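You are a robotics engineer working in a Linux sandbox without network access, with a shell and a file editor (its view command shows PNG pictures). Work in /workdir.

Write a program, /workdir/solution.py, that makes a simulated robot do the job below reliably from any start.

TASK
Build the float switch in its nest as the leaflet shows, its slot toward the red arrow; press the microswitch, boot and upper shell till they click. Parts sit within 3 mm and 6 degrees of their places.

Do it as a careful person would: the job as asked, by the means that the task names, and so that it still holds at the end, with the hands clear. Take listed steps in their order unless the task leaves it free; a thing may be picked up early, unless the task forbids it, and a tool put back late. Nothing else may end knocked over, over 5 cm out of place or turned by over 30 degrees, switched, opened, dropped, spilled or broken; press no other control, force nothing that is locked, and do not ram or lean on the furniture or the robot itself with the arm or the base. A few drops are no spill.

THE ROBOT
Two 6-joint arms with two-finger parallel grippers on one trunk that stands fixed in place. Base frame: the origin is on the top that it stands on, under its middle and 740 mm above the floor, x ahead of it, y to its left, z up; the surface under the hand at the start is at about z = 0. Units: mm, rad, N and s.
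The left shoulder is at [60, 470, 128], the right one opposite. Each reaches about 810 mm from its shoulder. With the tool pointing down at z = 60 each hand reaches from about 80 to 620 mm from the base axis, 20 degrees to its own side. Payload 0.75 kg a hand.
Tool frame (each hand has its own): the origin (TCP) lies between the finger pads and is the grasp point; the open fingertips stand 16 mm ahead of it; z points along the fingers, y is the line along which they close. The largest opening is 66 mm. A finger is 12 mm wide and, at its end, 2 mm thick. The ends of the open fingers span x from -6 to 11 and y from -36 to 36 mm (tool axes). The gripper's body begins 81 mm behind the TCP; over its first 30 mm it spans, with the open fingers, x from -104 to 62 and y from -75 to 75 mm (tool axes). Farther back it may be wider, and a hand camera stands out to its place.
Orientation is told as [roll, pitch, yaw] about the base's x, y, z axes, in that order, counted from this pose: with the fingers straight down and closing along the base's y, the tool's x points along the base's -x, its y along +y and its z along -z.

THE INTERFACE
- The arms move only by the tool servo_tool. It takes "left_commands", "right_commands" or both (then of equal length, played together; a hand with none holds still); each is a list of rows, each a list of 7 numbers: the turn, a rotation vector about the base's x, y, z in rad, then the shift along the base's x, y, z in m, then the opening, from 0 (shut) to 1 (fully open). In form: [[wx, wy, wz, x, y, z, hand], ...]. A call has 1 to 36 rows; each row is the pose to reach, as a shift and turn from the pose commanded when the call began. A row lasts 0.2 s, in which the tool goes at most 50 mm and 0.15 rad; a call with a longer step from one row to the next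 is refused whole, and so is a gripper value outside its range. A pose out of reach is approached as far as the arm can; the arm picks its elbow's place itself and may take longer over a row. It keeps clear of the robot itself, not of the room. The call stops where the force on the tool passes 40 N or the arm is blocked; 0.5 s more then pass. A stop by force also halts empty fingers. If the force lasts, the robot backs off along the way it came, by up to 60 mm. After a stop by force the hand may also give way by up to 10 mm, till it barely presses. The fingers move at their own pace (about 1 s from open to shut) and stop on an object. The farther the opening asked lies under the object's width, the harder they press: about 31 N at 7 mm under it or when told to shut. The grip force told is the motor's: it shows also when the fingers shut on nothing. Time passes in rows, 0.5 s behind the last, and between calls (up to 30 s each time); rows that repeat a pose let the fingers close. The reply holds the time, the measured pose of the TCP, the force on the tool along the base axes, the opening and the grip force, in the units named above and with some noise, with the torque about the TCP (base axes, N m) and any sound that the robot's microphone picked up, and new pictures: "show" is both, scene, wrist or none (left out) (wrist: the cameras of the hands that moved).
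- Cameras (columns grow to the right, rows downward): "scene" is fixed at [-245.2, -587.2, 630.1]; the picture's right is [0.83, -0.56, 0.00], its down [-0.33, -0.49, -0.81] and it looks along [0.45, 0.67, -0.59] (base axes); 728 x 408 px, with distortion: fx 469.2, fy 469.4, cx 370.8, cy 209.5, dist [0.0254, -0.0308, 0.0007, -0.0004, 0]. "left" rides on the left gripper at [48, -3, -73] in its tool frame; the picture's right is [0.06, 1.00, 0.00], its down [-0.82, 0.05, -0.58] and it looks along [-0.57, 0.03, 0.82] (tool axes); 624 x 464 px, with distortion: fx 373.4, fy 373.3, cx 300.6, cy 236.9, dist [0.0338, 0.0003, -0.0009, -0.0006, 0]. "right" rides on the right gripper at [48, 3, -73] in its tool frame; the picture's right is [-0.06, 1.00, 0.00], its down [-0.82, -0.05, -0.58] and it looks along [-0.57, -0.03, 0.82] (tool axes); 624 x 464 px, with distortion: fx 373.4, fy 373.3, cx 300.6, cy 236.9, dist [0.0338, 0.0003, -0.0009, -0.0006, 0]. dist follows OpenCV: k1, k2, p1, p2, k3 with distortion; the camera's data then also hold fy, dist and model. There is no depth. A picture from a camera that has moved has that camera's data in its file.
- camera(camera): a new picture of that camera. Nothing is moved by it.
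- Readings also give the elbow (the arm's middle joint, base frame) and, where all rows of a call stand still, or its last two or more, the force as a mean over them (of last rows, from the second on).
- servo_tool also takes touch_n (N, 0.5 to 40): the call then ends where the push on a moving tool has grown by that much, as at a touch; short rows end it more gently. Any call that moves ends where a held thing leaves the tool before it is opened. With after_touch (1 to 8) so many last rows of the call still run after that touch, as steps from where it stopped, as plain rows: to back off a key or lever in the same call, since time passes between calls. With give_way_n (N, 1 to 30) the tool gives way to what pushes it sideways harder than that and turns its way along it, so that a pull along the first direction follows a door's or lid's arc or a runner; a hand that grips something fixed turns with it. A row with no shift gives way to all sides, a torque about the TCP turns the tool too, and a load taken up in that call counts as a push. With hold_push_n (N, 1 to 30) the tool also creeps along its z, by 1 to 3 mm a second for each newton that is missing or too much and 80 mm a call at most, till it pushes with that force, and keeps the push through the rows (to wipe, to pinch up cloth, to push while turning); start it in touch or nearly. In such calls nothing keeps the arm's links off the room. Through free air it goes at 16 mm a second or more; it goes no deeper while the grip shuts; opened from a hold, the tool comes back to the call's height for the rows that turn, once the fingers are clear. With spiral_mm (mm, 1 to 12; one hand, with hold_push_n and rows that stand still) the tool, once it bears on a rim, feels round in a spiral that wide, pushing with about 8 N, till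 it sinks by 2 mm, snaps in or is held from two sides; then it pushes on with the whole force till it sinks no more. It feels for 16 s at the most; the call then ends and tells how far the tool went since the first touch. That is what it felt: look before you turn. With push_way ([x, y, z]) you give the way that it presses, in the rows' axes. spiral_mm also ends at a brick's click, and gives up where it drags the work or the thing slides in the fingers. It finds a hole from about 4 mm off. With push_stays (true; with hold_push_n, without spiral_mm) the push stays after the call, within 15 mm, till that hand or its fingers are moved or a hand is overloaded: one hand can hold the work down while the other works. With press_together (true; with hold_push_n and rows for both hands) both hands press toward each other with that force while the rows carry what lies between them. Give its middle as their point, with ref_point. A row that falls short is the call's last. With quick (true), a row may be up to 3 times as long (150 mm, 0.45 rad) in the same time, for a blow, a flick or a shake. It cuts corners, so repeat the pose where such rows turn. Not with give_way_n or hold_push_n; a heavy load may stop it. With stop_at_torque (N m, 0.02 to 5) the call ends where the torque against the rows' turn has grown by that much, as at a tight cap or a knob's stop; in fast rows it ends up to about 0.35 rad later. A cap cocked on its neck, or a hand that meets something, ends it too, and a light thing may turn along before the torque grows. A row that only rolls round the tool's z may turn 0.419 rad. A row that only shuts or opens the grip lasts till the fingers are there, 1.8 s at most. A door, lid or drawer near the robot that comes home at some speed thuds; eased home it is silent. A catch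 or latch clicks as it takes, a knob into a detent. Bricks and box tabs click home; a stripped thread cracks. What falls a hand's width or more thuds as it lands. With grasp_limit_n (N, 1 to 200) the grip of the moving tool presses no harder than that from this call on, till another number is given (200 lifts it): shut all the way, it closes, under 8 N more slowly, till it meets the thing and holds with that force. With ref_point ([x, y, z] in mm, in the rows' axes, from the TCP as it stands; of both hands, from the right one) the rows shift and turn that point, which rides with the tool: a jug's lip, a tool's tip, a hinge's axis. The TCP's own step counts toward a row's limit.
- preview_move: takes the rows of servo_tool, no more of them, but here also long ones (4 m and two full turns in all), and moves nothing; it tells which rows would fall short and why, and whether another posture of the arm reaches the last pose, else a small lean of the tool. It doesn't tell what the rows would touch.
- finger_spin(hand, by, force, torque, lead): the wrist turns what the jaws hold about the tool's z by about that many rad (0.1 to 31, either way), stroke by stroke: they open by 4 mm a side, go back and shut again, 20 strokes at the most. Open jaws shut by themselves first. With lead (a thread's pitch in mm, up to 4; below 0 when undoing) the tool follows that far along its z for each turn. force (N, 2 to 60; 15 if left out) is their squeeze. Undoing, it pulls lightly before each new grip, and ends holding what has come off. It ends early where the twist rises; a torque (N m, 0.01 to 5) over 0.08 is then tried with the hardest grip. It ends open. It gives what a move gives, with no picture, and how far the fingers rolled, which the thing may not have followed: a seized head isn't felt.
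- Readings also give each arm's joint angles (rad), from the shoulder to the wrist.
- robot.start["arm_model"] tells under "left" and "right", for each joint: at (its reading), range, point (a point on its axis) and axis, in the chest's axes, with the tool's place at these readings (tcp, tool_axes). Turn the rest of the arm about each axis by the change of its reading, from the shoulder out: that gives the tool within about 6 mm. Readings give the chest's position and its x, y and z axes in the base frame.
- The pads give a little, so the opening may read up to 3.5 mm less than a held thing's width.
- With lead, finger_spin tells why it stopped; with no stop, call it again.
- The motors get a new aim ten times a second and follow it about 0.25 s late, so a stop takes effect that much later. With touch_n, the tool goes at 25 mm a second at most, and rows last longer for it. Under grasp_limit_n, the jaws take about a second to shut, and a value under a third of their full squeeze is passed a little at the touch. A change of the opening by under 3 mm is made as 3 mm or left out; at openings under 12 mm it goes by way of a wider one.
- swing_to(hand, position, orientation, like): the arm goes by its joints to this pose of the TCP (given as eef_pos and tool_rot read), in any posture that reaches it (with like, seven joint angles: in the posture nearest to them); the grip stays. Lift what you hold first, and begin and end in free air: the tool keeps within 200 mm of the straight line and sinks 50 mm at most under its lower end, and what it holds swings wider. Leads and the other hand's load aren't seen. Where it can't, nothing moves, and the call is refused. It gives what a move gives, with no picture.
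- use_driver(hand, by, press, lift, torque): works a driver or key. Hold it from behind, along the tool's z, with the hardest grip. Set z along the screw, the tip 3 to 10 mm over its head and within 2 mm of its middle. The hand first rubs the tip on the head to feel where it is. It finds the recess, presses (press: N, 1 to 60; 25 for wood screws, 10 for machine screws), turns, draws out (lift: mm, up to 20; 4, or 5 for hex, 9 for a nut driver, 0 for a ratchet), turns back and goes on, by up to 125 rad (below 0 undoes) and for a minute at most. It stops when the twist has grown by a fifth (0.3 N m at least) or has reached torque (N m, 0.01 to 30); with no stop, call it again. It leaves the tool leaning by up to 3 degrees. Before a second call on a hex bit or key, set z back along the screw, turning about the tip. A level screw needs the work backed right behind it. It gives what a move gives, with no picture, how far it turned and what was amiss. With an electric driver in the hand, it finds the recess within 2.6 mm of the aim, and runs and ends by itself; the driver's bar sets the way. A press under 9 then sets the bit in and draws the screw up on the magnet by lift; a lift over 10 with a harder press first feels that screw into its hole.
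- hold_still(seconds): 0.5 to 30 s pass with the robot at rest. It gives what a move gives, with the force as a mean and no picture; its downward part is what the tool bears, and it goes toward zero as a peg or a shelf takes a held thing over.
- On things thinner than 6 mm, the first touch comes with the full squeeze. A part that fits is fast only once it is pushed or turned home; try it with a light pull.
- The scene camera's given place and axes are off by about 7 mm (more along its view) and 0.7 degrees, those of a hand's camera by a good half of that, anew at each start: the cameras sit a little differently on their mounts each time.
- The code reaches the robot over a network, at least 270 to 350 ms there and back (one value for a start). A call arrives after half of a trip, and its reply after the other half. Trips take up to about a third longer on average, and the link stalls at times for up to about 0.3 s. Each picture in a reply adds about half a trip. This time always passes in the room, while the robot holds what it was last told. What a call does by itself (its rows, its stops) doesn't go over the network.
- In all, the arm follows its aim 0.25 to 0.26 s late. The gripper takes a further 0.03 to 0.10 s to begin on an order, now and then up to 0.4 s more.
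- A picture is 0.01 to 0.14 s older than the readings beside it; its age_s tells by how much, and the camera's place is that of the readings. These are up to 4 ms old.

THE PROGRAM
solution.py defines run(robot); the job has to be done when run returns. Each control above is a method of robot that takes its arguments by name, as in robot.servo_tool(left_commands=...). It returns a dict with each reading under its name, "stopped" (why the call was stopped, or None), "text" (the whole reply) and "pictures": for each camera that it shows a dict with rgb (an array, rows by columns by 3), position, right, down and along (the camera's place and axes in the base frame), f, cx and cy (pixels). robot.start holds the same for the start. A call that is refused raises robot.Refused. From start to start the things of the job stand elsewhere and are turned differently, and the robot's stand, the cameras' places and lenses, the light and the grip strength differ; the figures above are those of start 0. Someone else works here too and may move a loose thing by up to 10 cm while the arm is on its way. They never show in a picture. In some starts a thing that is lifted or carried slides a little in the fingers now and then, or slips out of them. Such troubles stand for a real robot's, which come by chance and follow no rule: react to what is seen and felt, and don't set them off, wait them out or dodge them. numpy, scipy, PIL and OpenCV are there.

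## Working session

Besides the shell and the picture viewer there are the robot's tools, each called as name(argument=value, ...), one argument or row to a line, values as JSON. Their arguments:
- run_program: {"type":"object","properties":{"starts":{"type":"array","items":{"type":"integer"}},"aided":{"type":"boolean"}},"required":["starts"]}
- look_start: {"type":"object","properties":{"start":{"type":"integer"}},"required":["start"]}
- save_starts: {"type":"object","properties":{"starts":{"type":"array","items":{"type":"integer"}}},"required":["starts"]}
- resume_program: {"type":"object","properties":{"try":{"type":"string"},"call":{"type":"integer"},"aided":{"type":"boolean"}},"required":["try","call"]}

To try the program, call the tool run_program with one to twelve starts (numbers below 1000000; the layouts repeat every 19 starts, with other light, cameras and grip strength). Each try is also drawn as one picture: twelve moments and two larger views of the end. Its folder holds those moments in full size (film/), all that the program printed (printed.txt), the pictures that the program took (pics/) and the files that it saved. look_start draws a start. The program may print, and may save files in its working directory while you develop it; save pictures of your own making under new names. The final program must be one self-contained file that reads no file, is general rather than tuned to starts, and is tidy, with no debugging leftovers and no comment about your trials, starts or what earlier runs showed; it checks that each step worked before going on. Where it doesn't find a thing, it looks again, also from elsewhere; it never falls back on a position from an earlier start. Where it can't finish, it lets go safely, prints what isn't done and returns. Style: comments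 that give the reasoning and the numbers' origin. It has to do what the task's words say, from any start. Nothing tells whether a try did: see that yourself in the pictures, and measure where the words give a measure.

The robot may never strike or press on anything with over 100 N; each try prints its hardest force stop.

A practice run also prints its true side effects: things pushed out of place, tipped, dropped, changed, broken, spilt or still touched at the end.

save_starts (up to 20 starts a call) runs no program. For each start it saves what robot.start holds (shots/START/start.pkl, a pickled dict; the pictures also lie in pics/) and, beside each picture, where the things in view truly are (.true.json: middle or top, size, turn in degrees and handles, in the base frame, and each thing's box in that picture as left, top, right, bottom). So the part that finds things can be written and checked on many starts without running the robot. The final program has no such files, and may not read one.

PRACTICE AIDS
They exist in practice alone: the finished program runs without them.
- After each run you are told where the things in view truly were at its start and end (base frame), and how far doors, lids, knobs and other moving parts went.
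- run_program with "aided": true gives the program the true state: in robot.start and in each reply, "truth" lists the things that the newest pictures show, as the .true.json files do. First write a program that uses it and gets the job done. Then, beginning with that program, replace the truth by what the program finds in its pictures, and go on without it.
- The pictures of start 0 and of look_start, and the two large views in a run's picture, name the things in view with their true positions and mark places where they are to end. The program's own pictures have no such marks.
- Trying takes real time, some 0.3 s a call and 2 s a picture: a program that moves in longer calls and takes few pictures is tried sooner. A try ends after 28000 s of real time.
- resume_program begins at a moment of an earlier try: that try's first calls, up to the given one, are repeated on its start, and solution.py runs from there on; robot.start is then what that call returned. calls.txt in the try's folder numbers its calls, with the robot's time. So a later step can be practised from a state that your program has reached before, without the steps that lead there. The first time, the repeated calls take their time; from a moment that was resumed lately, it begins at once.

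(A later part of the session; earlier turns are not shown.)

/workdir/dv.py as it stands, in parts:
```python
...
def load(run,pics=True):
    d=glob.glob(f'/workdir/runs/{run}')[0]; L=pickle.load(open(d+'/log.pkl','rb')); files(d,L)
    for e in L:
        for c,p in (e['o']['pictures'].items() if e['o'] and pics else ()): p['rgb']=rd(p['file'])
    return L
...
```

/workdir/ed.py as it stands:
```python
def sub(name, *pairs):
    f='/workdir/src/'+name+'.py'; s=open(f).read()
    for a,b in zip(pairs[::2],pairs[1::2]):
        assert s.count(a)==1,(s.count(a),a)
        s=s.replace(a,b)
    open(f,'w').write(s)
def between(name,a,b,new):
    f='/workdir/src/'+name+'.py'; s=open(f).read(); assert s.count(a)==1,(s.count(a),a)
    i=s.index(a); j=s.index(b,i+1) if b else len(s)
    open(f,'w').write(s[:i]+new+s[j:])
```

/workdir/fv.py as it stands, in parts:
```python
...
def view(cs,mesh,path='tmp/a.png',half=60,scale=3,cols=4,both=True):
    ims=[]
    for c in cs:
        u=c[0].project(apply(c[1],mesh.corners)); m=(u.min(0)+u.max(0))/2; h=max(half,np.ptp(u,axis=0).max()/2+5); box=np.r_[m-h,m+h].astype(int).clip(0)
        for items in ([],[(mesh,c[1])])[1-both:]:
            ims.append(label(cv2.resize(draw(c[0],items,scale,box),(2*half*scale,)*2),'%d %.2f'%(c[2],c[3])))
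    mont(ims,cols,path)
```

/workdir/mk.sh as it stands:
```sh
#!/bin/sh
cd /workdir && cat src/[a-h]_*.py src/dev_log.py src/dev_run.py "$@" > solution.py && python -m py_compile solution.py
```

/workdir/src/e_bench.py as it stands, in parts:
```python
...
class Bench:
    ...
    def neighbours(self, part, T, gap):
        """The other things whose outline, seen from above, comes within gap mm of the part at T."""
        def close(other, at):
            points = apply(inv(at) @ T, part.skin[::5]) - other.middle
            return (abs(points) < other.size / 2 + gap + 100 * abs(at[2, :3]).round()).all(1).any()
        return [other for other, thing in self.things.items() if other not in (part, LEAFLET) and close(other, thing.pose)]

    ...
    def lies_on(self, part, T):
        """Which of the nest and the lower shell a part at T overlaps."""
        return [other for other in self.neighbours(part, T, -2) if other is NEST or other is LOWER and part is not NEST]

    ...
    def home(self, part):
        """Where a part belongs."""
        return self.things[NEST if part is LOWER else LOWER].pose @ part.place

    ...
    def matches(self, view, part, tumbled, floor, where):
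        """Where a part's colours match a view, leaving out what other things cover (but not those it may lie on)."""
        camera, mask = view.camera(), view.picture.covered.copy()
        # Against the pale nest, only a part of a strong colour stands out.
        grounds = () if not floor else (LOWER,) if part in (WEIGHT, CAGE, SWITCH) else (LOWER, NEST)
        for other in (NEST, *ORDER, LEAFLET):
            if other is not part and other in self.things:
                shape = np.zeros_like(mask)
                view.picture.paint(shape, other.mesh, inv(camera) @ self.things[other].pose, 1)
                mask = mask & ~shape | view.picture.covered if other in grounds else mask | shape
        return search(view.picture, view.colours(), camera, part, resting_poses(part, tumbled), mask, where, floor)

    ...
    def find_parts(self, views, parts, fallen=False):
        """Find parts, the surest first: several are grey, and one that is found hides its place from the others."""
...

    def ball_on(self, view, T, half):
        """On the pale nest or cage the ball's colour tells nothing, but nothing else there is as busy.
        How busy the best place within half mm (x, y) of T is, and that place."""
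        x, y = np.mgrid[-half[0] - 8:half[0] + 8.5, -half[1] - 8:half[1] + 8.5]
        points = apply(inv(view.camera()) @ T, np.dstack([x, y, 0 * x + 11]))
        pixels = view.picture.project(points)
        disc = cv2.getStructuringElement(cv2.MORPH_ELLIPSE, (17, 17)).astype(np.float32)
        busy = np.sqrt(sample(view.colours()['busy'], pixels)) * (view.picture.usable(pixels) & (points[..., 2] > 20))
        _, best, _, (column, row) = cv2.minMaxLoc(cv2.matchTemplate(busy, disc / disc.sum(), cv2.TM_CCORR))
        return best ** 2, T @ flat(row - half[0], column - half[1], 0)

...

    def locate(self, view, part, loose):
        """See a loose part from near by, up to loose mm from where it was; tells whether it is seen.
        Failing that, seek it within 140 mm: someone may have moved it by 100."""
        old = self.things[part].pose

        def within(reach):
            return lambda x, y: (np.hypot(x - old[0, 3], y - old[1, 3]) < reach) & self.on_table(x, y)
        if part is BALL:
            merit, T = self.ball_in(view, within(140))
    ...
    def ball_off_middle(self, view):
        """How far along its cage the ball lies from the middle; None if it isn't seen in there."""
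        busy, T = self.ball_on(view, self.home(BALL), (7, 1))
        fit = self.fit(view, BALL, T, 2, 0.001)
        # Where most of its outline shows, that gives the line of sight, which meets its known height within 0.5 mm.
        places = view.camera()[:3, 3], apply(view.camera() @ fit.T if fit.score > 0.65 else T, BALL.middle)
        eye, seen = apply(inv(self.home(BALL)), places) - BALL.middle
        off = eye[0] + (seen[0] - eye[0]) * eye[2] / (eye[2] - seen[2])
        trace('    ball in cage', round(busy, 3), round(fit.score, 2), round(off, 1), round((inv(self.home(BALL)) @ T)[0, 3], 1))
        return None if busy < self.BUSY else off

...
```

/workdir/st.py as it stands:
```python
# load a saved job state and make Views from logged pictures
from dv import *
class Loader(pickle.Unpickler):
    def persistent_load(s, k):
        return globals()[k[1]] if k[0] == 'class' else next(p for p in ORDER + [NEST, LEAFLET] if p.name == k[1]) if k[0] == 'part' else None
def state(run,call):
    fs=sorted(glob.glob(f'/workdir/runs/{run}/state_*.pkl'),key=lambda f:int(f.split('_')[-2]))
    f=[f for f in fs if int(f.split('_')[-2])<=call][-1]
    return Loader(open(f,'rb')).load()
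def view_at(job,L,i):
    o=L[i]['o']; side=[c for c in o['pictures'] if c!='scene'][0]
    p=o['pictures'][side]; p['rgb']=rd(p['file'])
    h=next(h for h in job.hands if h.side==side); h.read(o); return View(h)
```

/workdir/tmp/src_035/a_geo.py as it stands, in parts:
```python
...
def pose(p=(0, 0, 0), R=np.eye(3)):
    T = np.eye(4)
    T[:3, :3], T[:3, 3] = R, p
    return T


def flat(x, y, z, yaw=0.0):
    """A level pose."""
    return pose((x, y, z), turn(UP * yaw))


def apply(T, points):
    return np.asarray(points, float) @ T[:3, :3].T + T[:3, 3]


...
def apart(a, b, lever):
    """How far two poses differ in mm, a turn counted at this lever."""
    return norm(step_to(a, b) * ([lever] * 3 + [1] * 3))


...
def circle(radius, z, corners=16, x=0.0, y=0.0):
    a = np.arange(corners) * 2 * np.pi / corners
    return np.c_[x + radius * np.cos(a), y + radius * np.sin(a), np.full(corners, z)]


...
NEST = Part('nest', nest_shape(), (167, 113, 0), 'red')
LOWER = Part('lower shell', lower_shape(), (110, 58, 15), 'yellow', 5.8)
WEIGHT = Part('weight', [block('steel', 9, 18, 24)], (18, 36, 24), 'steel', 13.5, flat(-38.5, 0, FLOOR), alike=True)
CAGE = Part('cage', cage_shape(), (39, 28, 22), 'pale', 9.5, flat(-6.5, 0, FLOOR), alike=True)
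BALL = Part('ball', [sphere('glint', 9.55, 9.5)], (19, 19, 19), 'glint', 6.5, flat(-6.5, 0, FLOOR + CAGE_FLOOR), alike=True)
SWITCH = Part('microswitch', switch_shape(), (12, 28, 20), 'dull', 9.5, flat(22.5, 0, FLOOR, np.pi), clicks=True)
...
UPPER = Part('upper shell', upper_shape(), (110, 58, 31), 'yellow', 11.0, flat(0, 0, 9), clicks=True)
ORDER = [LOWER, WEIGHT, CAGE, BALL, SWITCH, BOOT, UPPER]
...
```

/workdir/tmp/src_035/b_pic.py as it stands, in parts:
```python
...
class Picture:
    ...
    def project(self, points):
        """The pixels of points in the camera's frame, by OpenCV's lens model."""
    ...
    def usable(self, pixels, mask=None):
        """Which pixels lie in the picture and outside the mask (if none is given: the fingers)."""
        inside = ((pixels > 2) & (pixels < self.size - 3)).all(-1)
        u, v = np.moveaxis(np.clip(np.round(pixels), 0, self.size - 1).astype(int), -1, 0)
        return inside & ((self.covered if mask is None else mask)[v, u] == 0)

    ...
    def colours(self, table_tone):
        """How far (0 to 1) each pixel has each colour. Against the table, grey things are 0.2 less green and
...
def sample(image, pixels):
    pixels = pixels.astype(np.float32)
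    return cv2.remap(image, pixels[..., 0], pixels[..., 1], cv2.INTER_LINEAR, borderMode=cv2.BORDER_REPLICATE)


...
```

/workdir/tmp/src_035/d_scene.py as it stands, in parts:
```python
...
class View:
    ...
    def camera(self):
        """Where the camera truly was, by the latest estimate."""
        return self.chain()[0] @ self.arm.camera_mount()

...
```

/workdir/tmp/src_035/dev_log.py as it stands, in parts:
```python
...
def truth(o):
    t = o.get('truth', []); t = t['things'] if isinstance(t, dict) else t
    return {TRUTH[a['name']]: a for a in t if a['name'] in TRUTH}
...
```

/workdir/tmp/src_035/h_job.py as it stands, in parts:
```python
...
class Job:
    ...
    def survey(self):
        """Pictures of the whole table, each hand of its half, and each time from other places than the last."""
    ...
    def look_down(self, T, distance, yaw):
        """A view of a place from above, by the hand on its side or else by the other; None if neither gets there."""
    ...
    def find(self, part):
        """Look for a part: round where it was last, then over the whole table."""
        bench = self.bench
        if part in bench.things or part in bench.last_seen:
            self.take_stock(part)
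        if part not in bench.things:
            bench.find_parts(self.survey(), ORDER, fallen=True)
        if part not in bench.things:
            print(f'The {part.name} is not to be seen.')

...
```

```bash
cd /workdir && python - <<'E'
from ed import *
between('e_bench',"    def ball_on(self, view, T, half):","    def locate(self",'''    def busy_places(self, view, T, half):
        """On the pale nest or cage the ball's colour tells nothing, but inside them nothing else is as busy.
        Yields the busiest places within half mm (x, y) of T, as (how busy, pose)."""
        x, y = np.mgrid[-half[0] - 8:half[0] + 8.5, -half[1] - 8:half[1] + 8.5]
        points = apply(inv(view.camera()) @ T, np.dstack([x, y, 0 * x + 11]))
        pixels = view.picture.project(points)
        disc = cv2.getStructuringElement(cv2.MORPH_ELLIPSE, (17, 17)).astype(np.float32)
        busy = np.sqrt(sample(view.colours()['busy'], pixels)) * (view.picture.usable(pixels) & (points[..., 2] > 20))
        means = cv2.matchTemplate(busy, disc / disc.sum(), cv2.TM_CCORR)
        for _ in range(8):
            _, best, _, (column, row) = cv2.minMaxLoc(means)
            yield best ** 2, T @ flat(row - half[0], column - half[1], 0)
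            cv2.circle(means, (column, row), 10, 0, -1)

    def bedded(self, T):
        """The ball over the place T, come to lie on whatever is there."""
        skin = np.vstack([T[:3, 3] * [1, 1, 0], *(apply(self.things[other].pose, other.skin)
                                                  for other in self.neighbours(BALL, T, 2))])
        rises = 9.5 ** 2 - ((skin[:, :2] - T[:2, 3]) ** 2).sum(1)
        return flat(*T[:2, 3], np.max(skin[rises > 0, 2] + np.sqrt(rises[rises > 0])) - 9.5)

    def ball_on_shell(self, view, shell):
        """Its height follows from its place, as it lies on floor, ribs, wall or top, and the other way round."""
        def over_shell(x, y):
            return (abs(apply(inv(shell.pose), np.stack([x, y, 0 * x], -1))[..., :2]) < LOWER.size[:2] / 2).all(-1)
        T = shell.pose
        for _ in range(2):
            score, T = (self.matches(view, BALL, False, self.bedded(T)[2, 3], over_shell) + [(0, T)])[0]
        return score, self.bedded(T)

    def ball_on_plate(self, view):
        """The nest's bolts and lettering are as busy as the ball. But from within 260 mm they match
        at most 62 % of its outline."""
        for busy, T in self.busy_places(view, self.things[NEST].pose, (80, 53)):
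            if busy > self.BUSY and apart(view.camera(), T, 0) < 260:
                for loose in (5, 2):
                    fit = self.fit(view, BALL, self.bedded(T), loose, 0.001)
                    T = view.camera() @ fit.T
                if fit.score > 0.68 and fit.share > 0.6:
                    return fit.score, self.bedded(T)
        return 0, np.eye(4)

    def ball_in(self, view, where):
        """The likeliest place of the ball in a view, on the table, a shell, the cage or the nest: (merit, pose)."""
        found = [self.ball_on_plate(view)] + self.matches(view, BALL, False, 0, where)[:1]
        found += [self.ball_on_shell(view, self.things[shell]) for shell in (LOWER, UPPER) if shell in self.things]
        if CAGE in self.built or LOWER not in self.things or not self.lies_on(LOWER, self.things[LOWER].pose):
            # The half sizes are those of the cage's and the nest's inside, less the ball's radius.
            around = (self.home(BALL), (7, 2)) if CAGE in self.built else (self.things[NEST].pose, (46, 20))
            busy, T = next(self.busy_places(view, *around))
            found.append((min(0.9, 0.55 * busy / self.BUSY), pose(T[:3, 3])))
        return max(found, key=lambda entry: entry[0] * bool(where(*entry[1][:2, 3])))

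''')
sub('e_bench',"busy, T = self.ball_on(view, self.home(BALL), (7, 1))","busy, T = next(self.busy_places(view, self.home(BALL), (7, 1)))",
'''        grounds = () if not floor else (LOWER,) if part in (WEIGHT, CAGE, SWITCH) else (LOWER, NEST)
''','''        grounds = (LOWER,) if part in (WEIGHT, CAGE, SWITCH) else (LOWER, NEST) + (UPPER,) * (part is BALL)
''',"if other in grounds else mask | shape","if floor and other in grounds else mask | shape")
sub('h_job','''        """Look for a part: round where it was last, then over the whole table."""''','''        """Look for a part: round where it was last, then over the whole table and closely at the nest."""''',
'''            bench.find_parts(self.survey(), ORDER, fallen=True)
''','''            views = self.survey() + [self.look_down(bench.things[NEST].pose, 220, yaw) for yaw in (0, 1.3)]
            bench.find_parts([view for view in views if view], ORDER, fallen=True)
''')
E
./mk.sh; cat > ballneg.py <<'E'
# merits of each ball search on logged views: the true ball against false ones
from st import *
rows=[]; t0=time.time()
for d in sorted(sum((glob.glob(f'runs/{r}_*') for r in sys.argv[1:]),[])):
    run=d.split('/')[1]; L=load(run,False)
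    for i,e in enumerate(L):
        if i<7 or not e['o'] or not e['o']['pictures'] or not(e['tag'] in('survey','nest','pick ball','check ball') or e['tag'].startswith('find')): continue
        first=min(int(f.split('_')[-2]) for f in glob.glob(f'runs/{run}/state_*.pkl'))
        job=state(run,max(i,first)); B=job.bench
        tr=truth(e['o']) if i>first else truth(L[0]['o'])
        ball=B.things.pop(BALL).pose[:3,3] if BALL in B.things else np.array(tr[BALL]['centre'])-[0,0,9.5] if BALL in tr else np.zeros(3)
        v=view_at(job,L,i)
        if v.table_tone is None: continue
        for name,(m,T) in [('plate',B.ball_on_plate(v))]+[(s.name,B.ball_on_shell(v,B.things[s])) for s in (LOWER,UPPER) if s in B.things]:
            if m>0.3: rows.append((name,round(m,2),run,i,e['tag'],(T[:3,3]-ball).round(1)))
pickle.dump(rows,open('tmp/ballneg.pkl','wb'))
for name in ('plate','lower shell','upper shell'):
    R=[r for r in rows if r[0]==name]; pos=[r for r in R if norm(r[5][:2])<20]; neg=sorted([r for r in R if norm(r[5][:2])>=20],key=lambda r:-r[1])
    print(name,len(pos),len(neg),time.time()-t0)
    for r in neg[:6]: print('   neg',*r[1:])
    for r in [r for r in pos if r[4]!='check ball'][:30]: print('   pos',*r[1:])
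E
python ballneg.py 035 022
```

```text
plate 43 0 77.00572872161865
   pos 0.85 022_start49 25 nest [ 0.6  2.4 -0.1]
   pos 0.93 022_start49 26 nest [ 0.9  1.7 -0.1]
   pos 0.88 022_start49 28 nest [ 1.7  1.7 -0.2]
   pos 0.93 022_start49 30 nest [ 1.6  2.  -0.1]
   pos 0.84 022_start49 32 nest [ 1.3  1.8 -0.2]
   pos 0.88 022_start49 33 nest [ 0.6  1.5 -0.1]
   pos 0.83 022_start49 34 nest [ 0.8  2.7 -0. ]
   pos 0.85 022_start49 35 nest [ 1.1  1.6 -0.1]
   pos 0.79 022_start49 36 nest [-0.1  0.8  0. ]
   pos 0.87 022_start49 37 nest [ 0.8  2.1 -0.1]
   pos 0.91 022_start49 39 pick ball [ 0.6  2.4 -0.1]
   pos 0.85 022_start49 40 pick ball [ 0.5  2.3 -0.1]
   pos 0.86 022_start49 41 pick ball [ 0.3  2.5 -0.1]
   pos 0.86 022_start53 25 nest [-1.9  1.3 -0. ]
   pos 0.89 022_start53 26 nest [-2.   0.5 -0. ]
   pos 0.95 022_start53 27 nest [-2.2  1.1 -0. ]
   pos 0.84 022_start53 28 nest [-2.1  0.9 -0. ]
   pos 0.89 022_start53 29 nest [-2.8  1.1 -0.1]
   pos 0.81 022_start53 30 nest [-2.2  0.5 -0.1]
   pos 0.74 022_start53 32 nest [-1.8  1.1 -0. ]
   pos 0.75 022_start53 33 nest [-2.1  1.1 -0. ]
   pos 0.75 022_start53 34 nest [-1.6 -0.3 -0.1]
   pos 0.86 022_start53 35 nest [-2.5  1.8 -0.1]
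   pos 0.7 022_start53 36 nest [-3.7 -1.9 -0.3]
   pos 0.75 022_start53 37 nest [-2.   0.8 -0. ]
   pos 0.88 022_start53 39 pick ball [-2.4  0.7 -0.1]
   pos 0.88 022_start53 40 pick ball [-2.6  1.1 -0.1]
   pos 0.92 022_start53 41 pick ball [-2.7  0.8 -0.1]
   pos 0.87 035_start1189 25 nest [ 1.   2.4 -0.1]
   pos 0.91 035_start1189 26 nest [ 1.3  1.4 -0.1]
lower shell 59 0 77.00712466239929
   pos 0.77 022_start51 8 survey [-0.9  2.   2.2]
   pos 0.62 022_start51 10 survey [-1.5  3.5  3.3]
   pos 0.75 022_start51 11 survey [-1.4  0.2  0. ]
   pos 0.78 022_start51 12 survey [-0.6  0.1  0. ]
   pos 0.77 022_start51 13 survey [-1.8  1.1  1.1]
   pos 0.8 022_start51 14 survey [ 0.  0. -0.]
   pos 0.8 022_start51 22 survey [-0.9  0.   0.1]
   pos 0.76 022_start51 33 nest [ 0.  -2.8  0.1]
   pos 0.79 022_start51 34 nest [-0.6 -0.4  0. ]
   pos 0.91 022_start51 38 pick ball [-1.2 -0.4  0.1]
   pos 0.94 022_start51 39 pick ball [-0.6 -0.4  0. ]
   pos 0.94 022_start51 40 pick ball [-0.6 -0.4  0. ]
   pos 0.92 022_start54 8 survey [-0.1  2.   0.1]
   pos 0.87 022_start54 9 survey [-0.3  1.9  0.1]
   pos 0.88 022_start54 10 survey [-0.7  1.8  0.1]
   pos 0.88 022_start54 11 survey [-2.  -0.5  0.1]
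   pos 0.91 022_start54 12 survey [-0.5 -0.3  0.1]
   pos 0.92 022_start54 13 survey [-1.2 -0.1  0.1]
   pos 0.92 022_start54 14 survey [-1.  -1.   0.1]
   pos 0.88 022_start54 25 nest [-0.9 -1.9  0.1]
   pos 0.53 022_start54 29 nest [-0.1 -5.  -0. ]
   pos 0.9 022_start54 32 nest [-0.1  2.8  0.1]
   pos 0.91 022_start54 33 nest [-0.1  2.2  0.1]
   pos 0.83 022_start54 34 nest [-3.1 -5.6  0.1]
   pos 0.92 022_start54 38 pick ball [2.9 0.4 0. ]
   pos 0.91 022_start54 39 pick ball [2.9 0.4 0. ]
   pos 0.92 022_start54 40 pick ball [ 3.5 -0.2 -0.2]
   pos 0.68 022_start54 44 pick ball [-15.3  -0.2  -4.6]
   pos 0.92 035_start1042 8 survey [ 1. -0. -0.]
   pos 0.88 035_start1042 9 survey [-0.3 -0.1 -0. ]
upper shell 0 10 77.0079550743103
   neg 0.63 035_start1026 27 nest [-239.8 -351.8   31. ]
   neg 0.58 022_start57 27 nest [-239.6 -351.8   31. ]
   neg 0.58 035_start1110 28 nest [  41.6 -271.5   29.9]
   neg 0.54 035_start65 28 nest [  43.  -272.2   29.6]
   neg 0.5 035_start1091 20 survey [  36.6 -185.5   31. ]
   neg 0.48 022_start53 27 nest [   8.2 -214.4   22.7]
```

```bash
cd /workdir && wc -l src/* && cat final.sh mk.sh
```

```text
   333 src/a_geo.py
   241 src/b_pic.py
   212 src/c_arm.py
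   117 src/d_scene.py
    47 src/dev_log.py
    36 src/dev_run.py
   355 src/e_bench.py
   233 src/f_plan.py
   325 src/g_hand.py
   213 src/h_job.py
    59 src/x_data.py
  2171 total
#!/bin/sh
cd /workdir && cat src/[a-h]_*.py | grep -v -E '^ *(trace|mark)\(' > solution.py && python -m py_compile solution.py && ! grep -n -E '\b(trace|mark)\(|DEG' solution.py
#!/bin/sh
cd /workdir && cat src/[a-h]_*.py src/dev_log.py src/dev_run.py "$@" > solution.py && python -m py_compile solution.py
```

```bash
cd /workdir && cat src/e_bench.py && cat ballneg.py
```

```text
# The trunk's and the arms' feet as x, y and radius, and points on the posts that stand on them.
FEET = [(0, 0, 50), (60, 470, 105), (60, -470, 105)]
POSTS = np.vstack([circle(radius * (1 if z < 30 or radius < 60 else 0.7), z, 40, x, y)
                   for x, y, radius in FEET for z in range(10, 200, 15)])


class Bench:
    """What stands on the table, as far as the hand cameras have shown it."""

    SURE = 0.62    # of a part's edges, 65 % and more mostly find contrast where it truly lies, under 60 % elsewhere
    LIKELY = 0.36  # a part's merit (see candidate) is about 0.5 to 0.85 where it truly lies, up to 0.35 elsewhere
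    BUSY = 0.038   # an empty nest or cage is up to 0.034 busy (see Picture.colours), the ball 0.041 to 0.085

    def __init__(self, arms):
        self.scene, self.things, self.last_seen, self.built = Scene(arms), {}, {}, [NEST]
        self.failures = []  # the moves that went wrong

    def obstacles(self, but=None):
        """Points on all that a hand must keep clear of."""
        return np.vstack([POSTS, *(apply(thing.pose, part.skin) for part, thing in self.things.items() if part is not but)])

    def neighbours(self, part, T, gap):
        """The other things whose outline, seen from above, comes within gap mm of the part at T."""
        def close(other, at):
            points = apply(inv(at) @ T, part.skin[::5]) - other.middle
            return (abs(points) < other.size / 2 + gap + 100 * abs(at[2, :3]).round()).all(1).any()
        return [other for other, thing in self.things.items() if other not in (part, LEAFLET) and close(other, thing.pose)]

    def screens(self, view, part, T, gap=30):
        """The triangles of the things near a part at T that may hide it in a view."""
        to_camera = inv(view.camera())
        return [other.mesh.front(to_camera @ self.things[other].pose) for other in self.neighbours(part, T, gap)]

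    def lies_on(self, part, T):
        """Which of the nest and the lower shell a part at T overlaps."""
        return [other for other in self.neighbours(part, T, -2) if other is NEST or other is LOWER and part is not NEST]

    def askew(self, part, T):
        """Whether a part at T may lie on or lean against something."""
        return bool(self.lies_on(part, T) or apart(T, rested(part, T), 40) > 5 and self.neighbours(part, T, 4))

    def note(self, part, T):
        """A part now lies at T: flat on the table, unless something else may bear it."""
        tilt, height = (0.1, 5) if self.askew(part, T) else (0.002, 0.1)
        self.things[part] = Thing(part, T if height > 1 else rested(part, T), (tilt, tilt, 1, 50, 50, height))

    def home(self, part):
        """Where a part belongs."""
        return self.things[NEST if part is LOWER else LOWER].pose @ part.place

    def count_as_built(self, part):
        """Its pocket holds a part within half a millimetre, which is closer than one view tells."""
        self.things[part] = Thing(part, self.home(part), (0.002, 0.002, 0.1, 5, 5, 0.3))
        self.built += [part] * (part not in self.built)

    def lose(self, part):
        self.last_seen[part] = self.things.pop(part).pose

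    def fit(self, view, part, T, loose, tilt=0.02):
        """Fit a part's edges to a view, from the pose T that may be loose mm and tilt rad off."""
        to_camera, screens = inv(view.camera()), view.screens + self.screens(view, part, T)
        doubt = turned_doubt(to_camera, [tilt, tilt, tilt + 0.03 * loose, loose + 1, loose + 1, 100 * tilt])
        fit = EdgeFit(view.picture, part.mesh, to_camera @ T, screens).settle(loose, doubt)
        if loose > 2 and fit.score > 0.3:
            # From the better pose other edges show, and those that had settled wrongly get another chance.
            return max(fit, EdgeFit(view.picture, part.mesh, fit.T, screens).settle(loose, doubt), key=lambda f: f.score)
        return fit

    def trial_fit(self, view, part, T, loose, tilt):
        """Like fit, where the part may not be there: an empty pocket has a box's edges, too. The colours tell:
        a part's top has its own to over 50 % (the steel's sides mirror the table), the pocket to under 5 %."""
        fit = self.fit(view, part, T, loose, tilt)
        heights = apply(view.camera() @ fit.T, part.skin)[:, 2]
        pixels = view.picture.project(apply(fit.T, part.skin[heights > heights.max() - 0.3 * np.ptp(heights)]))
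        own = np.max([sample(view.colours()[name], pixels[None])[0] for name in part.tones], axis=0)
        own = own[view.picture.usable(pixels)]
        fit.score *= own.sum() > 0.35 * len(own)
        return fit

    def sight(self, view, part, loose=2.0, sure=SURE):
        """Look for a known thing where it is expected; tells whether it is there."""
        thing = self.things[part]
        fit = self.fit(view, part, thing.pose, loose)
        trace('    sight', part.name, round(fit.score, 2), round(fit.share, 2), step_to(view.camera() @ fit.T, thing.pose) * DEG)
        if fit.score > sure:
            self.scene.add(view, thing, fit)
        return fit.score > sure

    def matches(self, view, part, tumbled, floor, where):
        """Where a part's colours match a view, leaving out what other things cover (but not those it may lie on)."""
        camera, mask = view.camera(), view.picture.covered.copy()
        # Against the pale nest, only a part of a strong colour stands out.
        grounds = (LOWER,) if part in (WEIGHT, CAGE, SWITCH) else (LOWER, NEST) + (UPPER,) * (part is BALL)
        for other in (NEST, *ORDER, LEAFLET):
            if other is not part and other in self.things:
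                shape = np.zeros_like(mask)
                view.picture.paint(shape, other.mesh, inv(camera) @ self.things[other].pose, 1)
                mask = mask & ~shape | view.picture.covered if floor and other in grounds else mask | shape
        return search(view.picture, view.colours(), camera, part, resting_poses(part, tumbled), mask, where, floor)

    def candidate(self, view, part, where, tumbled=False, floor=0.0, tilt=0.03):
        """Of the best few matches in a view, the one of most merit, which is its colours' score times
        its edges': (merit, pose, fit) or None."""
        found, matches = [], self.matches(view, part, tumbled, floor, where)
        leans = [(0, 0)] + [(0.25, 0), (-0.25, 0), (0, 0.25), (0, -0.25)] * (tilt > 0.1)
        for score, T in matches:
            if len(found) < 3 + 3 * tumbled and score > 0.25 and all(apart(T, other, 60) > 20 for _, other, _ in found):
                starts = [T @ pose(part.middle, turn(T[:2, :3].T @ lean)) @ pose(-part.middle) for lean in leans]
                fits = [self.trial_fit(view, part, start, 8 if part is NEST else 3, tilt) for start in starts]
                fit = max(fits, key=lambda fit: fit.score)
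                # Tipped over, a part shows fewer edges, which then fit more easily: it needs a lead in its colours, too.
                usual = T[2, 2] > 0.9 or T[2, 0] < -0.9 and part is SWITCH
                found.append((score * fit.score * (1 if usual else 0.85 * score / matches[0][0]), T, fit))
        return max(found, key=lambda entry: entry[0], default=None)

    def fallen(self, view, part, where):
        """Like candidate, for a part that may lie any way up: on the table, or aslant on other things."""
        flat_down = self.candidate(view, part, where, True)
        if flat_down and flat_down[0] > 0.45 and flat_down[2].score > 0.7:
            return flat_down
        aslant = self.candidate(view, part, where, True, NEST_TOP, 0.15)
        if aslant:
            # Something must bear it, and nothing is higher than 45 mm. Being freer, this fit must also be a tenth better.
            merit, T = 0.9 * aslant[0], view.camera() @ aslant[2].T
            borne = self.askew(part, T) and -6 < apply(T, part.feet)[:, 2].min() < 45
            if borne and not (flat_down and flat_down[0] >= merit):
                return merit, T, aslant[2]
        return flat_down

    # ------------------------------------------------------------ the leaflet and the nest

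    def find_leaflet(self, views):
        """Its foot is the straight line, across the way ahead, with table before it and paper behind."""
        x, y = np.mgrid[280:620:3.0, -520:520:3.0]
        votes, counts = np.zeros((2, *x.shape)), np.zeros(x.shape)
        for view in views:
            points = apply(inv(view.camera()), np.dstack([x, y, 0 * x]))
            pixels = view.picture.project(points)
            usable = view.picture.usable(pixels) & (points[..., 2] > 20)
            votes += [sample(view.colours()[name], pixels) * usable for name in ('table', 'pale')]
            counts += usable
        table, paper = votes / np.maximum(counts, 1)
        # It stands behind the parts and faces the robot to within 30 degrees.
        at_x, at_y, yaw = np.mgrid[320:560:3.0, -260:260:10.0, -0.5:0.5:0.025].reshape(3, -1, 1)
        along, score = np.linspace(-205, 205, 30), 0
        for behind, image in ((-20, table), (-6, table), (6, paper - table), (20, paper - table)):
            rows = (at_x + behind * np.cos(yaw) - along * np.sin(yaw) - x[0, 0]) / 3
            columns = (at_y + behind * np.sin(yaw) + along * np.cos(yaw) - y[0, 0]) / 3
            score += image[rows.clip(0, x.shape[0] - 1).astype(int), columns.clip(0, x.shape[1] - 1).astype(int)].mean(1)
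        best = score.argmax(), 0
        self.things[LEAFLET] = Thing(LEAFLET, flat(at_x[best], at_y[best], 0, yaw[best]))

    def on_table(self, x, y):
        """Whether places are on the free top: before or beside the leaflet, and off the robot's feet."""
        T = inv(self.things[LEAFLET].pose)
        free = (T[0, 0] * x + T[0, 1] * y + T[0, 3] < 0) | (abs(T[1, 0] * x + T[1, 1] * y + T[1, 3]) > 225)
        return free & np.all([np.hypot(x - at_x, y - at_y) > radius for at_x, at_y, radius in FEET], axis=0)

    def sight_nest(self, view):
        """Tells whether a view shows the nest, also while the arm is so little known that it seems 90 mm off.
        Its plate and frame have parallel edges, on which a wrong fit gets up to 62 %: ask for more."""
        if not self.sight(view, NEST, 6, 0.7):
            found = self.candidate(view, NEST, self.on_table, floor=NEST_TOP, tilt=0.06)
            if not found or found[2].score < 0.7 or apart(found[1], self.things[NEST].pose, 100) > 90:
                return False
            self.scene.add(view, self.things[NEST], found[2])
        self.scene.solve(3)
        return True

    def find_nest(self, views):
        found = [(self.candidate(view, NEST, self.on_table, floor=NEST_TOP, tilt=0.06), view) for view in views]
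        found = [(*entry, view) for entry, view in found if entry and entry[2].score > 0.7]
        found.sort(key=lambda entry: -entry[0])
        # Only in a view of most of it do the arrow and the ring tell one end from the other.
        if found and found[0][0] > 0.4:
            self.note(NEST, found[0][1])
            for *_, view in found:
                self.sight_nest(view)

    # ------------------------------------------------------------ the parts

    def find_parts(self, views, parts, fallen=False):
        """Find parts, the surest first: several are grey, and one that is found hides its place from the others."""
        missing = [part for part in parts if part not in self.things and part is not BALL]
        seek = self.fallen if fallen else self.candidate
        found = [(seek(view, part, self.on_table), part, view) for view in views for part in missing]
        found = sorted(((*entry, part, view) for entry, part, view in found if entry), key=lambda entry: -entry[0])
        for merit, T, fit, part, view in found:
            taken = self.neighbours(part, T, -2) and apart(T, rested(part, T), 40) < 5
            if part not in self.things and merit > self.LIKELY and fit.score > self.SURE and not taken:
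                trace('  found', part.name, round(merit, 2), round(fit.score, 2), T[:3, 3], T[2, :3], [round(m, 2) for m, t, _, p, _ in found if p is part and apart(t, T, 30) > 25][:1], [(p.name, round(m, 2)) for m, t, _, p, _ in found if p is not part and apart(t, T, 0) < 20][:1])
                self.note(part, T)
                self.scene.add(view, self.things[part], fit)
                self.scene.solve()
                # Other views of it help to tie the two arms together.
                for _, other_T, other_fit, other, other_view in found:
                    if other is part and other_view is not view and other_fit.score > 0.66 and apart(other_T, T, 40) < 25:
                        self.scene.add(other_view, self.things[part], other_fit)
                self.scene.solve()
        if 0 < sum(part not in self.things for part in missing) < len(missing):
            self.find_parts(views, parts, fallen)
        elif BALL in parts and BALL not in self.things:
            merit, T = max((self.ball_in(view, self.on_table) for view in views), key=lambda entry: entry[0])
            trace('  found ball', round(merit, 2), T[:3, 3])
            if merit > 0.62:  # where it truly lies, its best view gives 0.75 and more
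                self.things[BALL] = Thing(BALL, T)

    def busy_places(self, view, T, half):
        """On the pale nest or cage the ball's colour tells nothing, but inside them nothing else is as busy.
        Yields the busiest places within half mm (x, y) of T, as (how busy, pose)."""
        x, y = np.mgrid[-half[0] - 8:half[0] + 8.5, -half[1] - 8:half[1] + 8.5]
        points = apply(inv(view.camera()) @ T, np.dstack([x, y, 0 * x + 11]))
        pixels = view.picture.project(points)
        disc = cv2.getStructuringElement(cv2.MORPH_ELLIPSE, (17, 17)).astype(np.float32)
        busy = np.sqrt(sample(view.colours()['busy'], pixels)) * (view.picture.usable(pixels) & (points[..., 2] > 20))
        means = cv2.matchTemplate(busy, disc / disc.sum(), cv2.TM_CCORR)
        for _ in range(8):
            _, best, _, (column, row) = cv2.minMaxLoc(means)
            yield best ** 2, T @ flat(row - half[0], column - half[1], 0)
            cv2.circle(means, (column, row), 10, 0, -1)

    def bedded(self, T):
        """The ball over the place T, come to lie on whatever is there."""
        skin = np.vstack([T[:3, 3] * [1, 1, 0], *(apply(self.things[other].pose, other.skin)
                                                  for other in self.neighbours(BALL, T, 2))])
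        rises = 9.5 ** 2 - ((skin[:, :2] - T[:2, 3]) ** 2).sum(1)
        return flat(*T[:2, 3], np.max(skin[rises > 0, 2] + np.sqrt(rises[rises > 0])) - 9.5)

    def ball_on_shell(self, view, shell):
        """Its height follows from its place, as it lies on floor, ribs, wall or top, and the other way round."""
        def over_shell(x, y):
            return (abs(apply(inv(shell.pose), np.stack([x, y, 0 * x], -1))[..., :2]) < LOWER.size[:2] / 2).all(-1)
        T = shell.pose
        for _ in range(2):
            score, T = (self.matches(view, BALL, False, self.bedded(T)[2, 3], over_shell) + [(0, T)])[0]
        return score, self.bedded(T)

    def ball_on_plate(self, view):
        """The nest's bolts and lettering are as busy as the ball. But from within 260 mm they match
        at most 62 % of its outline."""
        for busy, T in self.busy_places(view, self.things[NEST].pose, (80, 53)):
            if busy > self.BUSY and apart(view.camera(), T, 0) < 260:
                for loose in (5, 2):
                    fit = self.fit(view, BALL, self.bedded(T), loose, 0.001)
                    T = view.camera() @ fit.T
                if fit.score > 0.68 and fit.share > 0.6:
                    return fit.score, self.bedded(T)
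        return 0, np.eye(4)

    def ball_in(self, view, where):
        """The likeliest place of the ball in a view, on the table, a shell, the cage or the nest: (merit, pose)."""
        found = [self.ball_on_plate(view)] + self.matches(view, BALL, False, 0, where)[:1]
        found += [self.ball_on_shell(view, self.things[shell]) for shell in (LOWER, UPPER) if shell in self.things]
        if CAGE in self.built or LOWER not in self.things or not self.lies_on(LOWER, self.things[LOWER].pose):
            # The half sizes are those of the cage's and the nest's inside, less the ball's radius.
            around = (self.home(BALL), (7, 2)) if CAGE in self.built else (self.things[NEST].pose, (46, 20))
            busy, T = next(self.busy_places(view, *around))
            found.append((min(0.9, 0.55 * busy / self.BUSY), pose(T[:3, 3])))
        return max(found, key=lambda entry: entry[0] * bool(where(*entry[1][:2, 3])))

    def locate(self, view, part, loose):
        """See a loose part from near by, up to loose mm from where it was; tells whether it is seen.
        Failing that, seek it within 140 mm: someone may have moved it by 100."""
        old = self.things[part].pose

        def within(reach):
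            return lambda x, y: (np.hypot(x - old[0, 3], y - old[1, 3]) < reach) & self.on_table(x, y)
        if part is BALL:
            merit, T = self.ball_in(view, within(140))
            trace('    ball', round(merit, 2), T[:3, 3] - old[:3, 3])
            if merit > 0.55:
                self.things[BALL] = Thing(BALL, pose(T[:3, 3], old[:3, :3]))
            return merit > 0.55
        tilt = 0.1 if self.askew(part, old) else 0.02
        fit = self.trial_fit(view, part, old, loose, tilt)
        if part in (LOWER, UPPER) and loose > 2:
            # The wrong way round, a shell's outline still fits, but of all its edges 7 to 20 % fewer do.
            turned = self.trial_fit(view, part, old @ HALF_TURN, loose, tilt)
            fit = turned if turned.score > fit.score + 0.04 else fit
        trace('    locate', part.name, round(fit.score, 2), round(fit.share, 2), step_to(view.camera() @ fit.T, old) * DEG)
        sure = self.SURE if loose > 2 else 0.55
        if fit.score < (0.7 if loose > 2 else sure):
            # Where something much like it still lies, it can only have turned or tipped.
            found = self.fallen(view, part, within(40 if fit.score > 0.55 else 140))
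            trace('    instead', found and (round(found[0], 2), round(found[2].score, 2), step_to(found[1], old) * DEG))
            if found and found[0] > 0.25 and apart(found[2].T, fit.T, 20) < 3:
                sure = 0.45  # its colours, sought afresh, point to the same place
            elif found and found[0] > (0.2 if found[2].score > 0.7 else self.LIKELY) and found[2].score > fit.score + 0.05:
                fit = found[2]
        if fit.score < sure:
            return False
        T = view.camera() @ fit.T
        # Earlier sightings count only as long as it hasn't stirred.
        if loose > 2 or apart(T, old, 30) > 6:
            self.note(part, T)
        self.scene.add(view, self.things[part], fit)
        return True

    def in_view(self, view, part):
        """Whether a view ought to show most of a part."""
        T = self.things[part].pose
        return EdgeFit(view.picture, part.mesh, inv(view.camera()) @ T, self.screens(view, part, T)).share > 0.7

    def ball_off_middle(self, view):
        """How far along its cage the ball lies from the middle; None if it isn't seen in there."""
        busy, T = next(self.busy_places(view, self.home(BALL), (7, 1)))
        fit = self.fit(view, BALL, T, 2, 0.001)
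        # Where most of its outline shows, that gives the line of sight, which meets its known height within 0.5 mm.
        places = view.camera()[:3, 3], apply(view.camera() @ fit.T if fit.score > 0.65 else T, BALL.middle)
        eye, seen = apply(inv(self.home(BALL)), places) - BALL.middle
        off = eye[0] + (seen[0] - eye[0]) * eye[2] / (eye[2] - seen[2])
        trace('    ball in cage', round(busy, 3), round(fit.score, 2), round(off, 1), round((inv(self.home(BALL)) @ T)[0, 3], 1))
        return None if busy < self.BUSY else off

    def in_place(self, view, part, sure=0.4):
        """Whether a view shows a part in its place, within the 3 mm and 6 degrees that the task allows."""
        if part is BALL:
            return self.ball_off_middle(view) is not None
        fit = self.trial_fit(view, part, self.home(part), 1.5, 0.005)
        trace('    in place', part.name, round(fit.score, 2), step_to(view.camera() @ fit.T, self.home(part)) * DEG)
        return fit.score > sure and apart(view.camera() @ fit.T, self.home(part), 25) < 2.8

    def see_load(self, view):
        """Fit what the hand holds; tells whether it is seen. The jaws centre and square it,
        but it may have slid down and pitched between them."""
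        load, camera, to_camera = view.arm.load, view.camera(), inv(view.arm.camera_mount())
        screens = self.screens(view, load.part, camera @ to_camera @ load.pose, 20)
        down, pitching = -camera[2, :3] @ to_camera[:3, :3] * [1, 0, 1], load.part is not BALL
        axes = to_camera @ pose(R=turn([0, np.arctan2(down[0], down[2]), 0]))
        # The doubts of a load that has stayed as it was taken, and of one that has slid; a slide is of some 6 mm.
        stayed, slid = (turned_doubt(axes, [0.006, 0.006 + pitch * pitching, 0.006, 0.8, 0.4, slide])
                        for pitch, slide in ((0.01, 1), (0.08, 6)))

        def fit(T, loose):
            edges = EdgeFit(view.picture, load.part.mesh, to_camera @ T, screens)
            return edges.settle(loose, slid, edges.T)
        best = max(fit(load.pose, 0), fit(load.pose, 2), key=lambda edges: edges.score)
        for pitch, slide in product((0, 0.15, -0.15, 0.3, -0.3) if pitching else (0,), (2, 7, 12)):
            if best.score < 0.68:
                other = fit(pose(TIP + down * slide, turn([0, pitch, 0])) @ pose(-TIP) @ load.guess, 5)
                best = other if other.score > best.score + 0.08 else best
        if best.score > 0.5:
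            # Weigh what is seen against how it was taken: as having stayed, unless that is 3 doubts less likely.
            (offset, doubt), taken = best.verdict(), to_camera @ load.guess
            step = step_to(best.T, taken) + offset
            surprise = [step @ inv(prior + doubt) @ step for prior in (stayed, slid)]
            prior = slid if surprise[0] > surprise[1] + 3 ** 2 else stayed
            load.pose = inv(to_camera) @ nudged(taken, prior @ inv(prior + doubt) @ step)
            trace('    load', round(best.score, 2), round(best.share, 2), step_to(inv(to_camera) @ best.T, load.guess) * DEG, step_to(load.pose, load.guess) * DEG, 'SLID' * (prior is slid))
        trace('    load NOT SEEN', round(best.score, 2), round(best.share, 2)) if best.score <= 0.5 else None
        view.screens = [load.part.mesh.front(to_camera @ load.pose)]
        # The ball mirrors the fingers, so its outline may not show; the jaws' opening vouches for it.
        return best.score > 0.5 or load.part is BALL
# merits of each ball search on logged views: the true ball against false ones
from st import *
rows=[]; t0=time.time()
for d in sorted(sum((glob.glob(f'runs/{r}_*') for r in sys.argv[1:]),[])):
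    run=d.split('/')[1]; L=load(run,False)
    for i,e in enumerate(L):
        if i<7 or not e['o'] or not e['o']['pictures'] or not(e['tag'] in('survey','nest','pick ball','check ball') or e['tag'].startswith('find')): continue
        first=min(int(f.split('_')[-2]) for f in glob.glob(f'runs/{run}/state_*.pkl'))
        job=state(run,max(i,first)); B=job.bench
        tr=truth(e['o']) if i>first else truth(L[0]['o'])
        ball=B.things.pop(BALL).pose[:3,3] if BALL in B.things else np.array(tr[BALL]['centre'])-[0,0,9.5] if BALL in tr else np.zeros(3)
        v=view_at(job,L,i)
        if v.table_tone is None: continue
        for name,(m,T) in [('plate',B.ball_on_plate(v))]+[(s.name,B.ball_on_shell(v,B.things[s])) for s in (LOWER,UPPER) if s in B.things]:
            if m>0.3: rows.append((name,round(m,2),run,i,e['tag'],(T[:3,3]-ball).round(1)))
pickle.dump(rows,open('tmp/ballneg.pkl','wb'))
for name in ('plate','lower shell','upper shell'):
    R=[r for r in rows if r[0]==name]; pos=[r for r in R if norm(r[5][:2])<20]; neg=sorted([r for r in R if norm(r[5][:2])>=20],key=lambda r:-r[1])
    print(name,len(pos),len(neg),time.time()-t0)
    for r in neg[:6]: print('   neg',*r[1:])
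    for r in [r for r in pos if r[4]!='check ball'][:30]: print('   pos',*r[1:])
```

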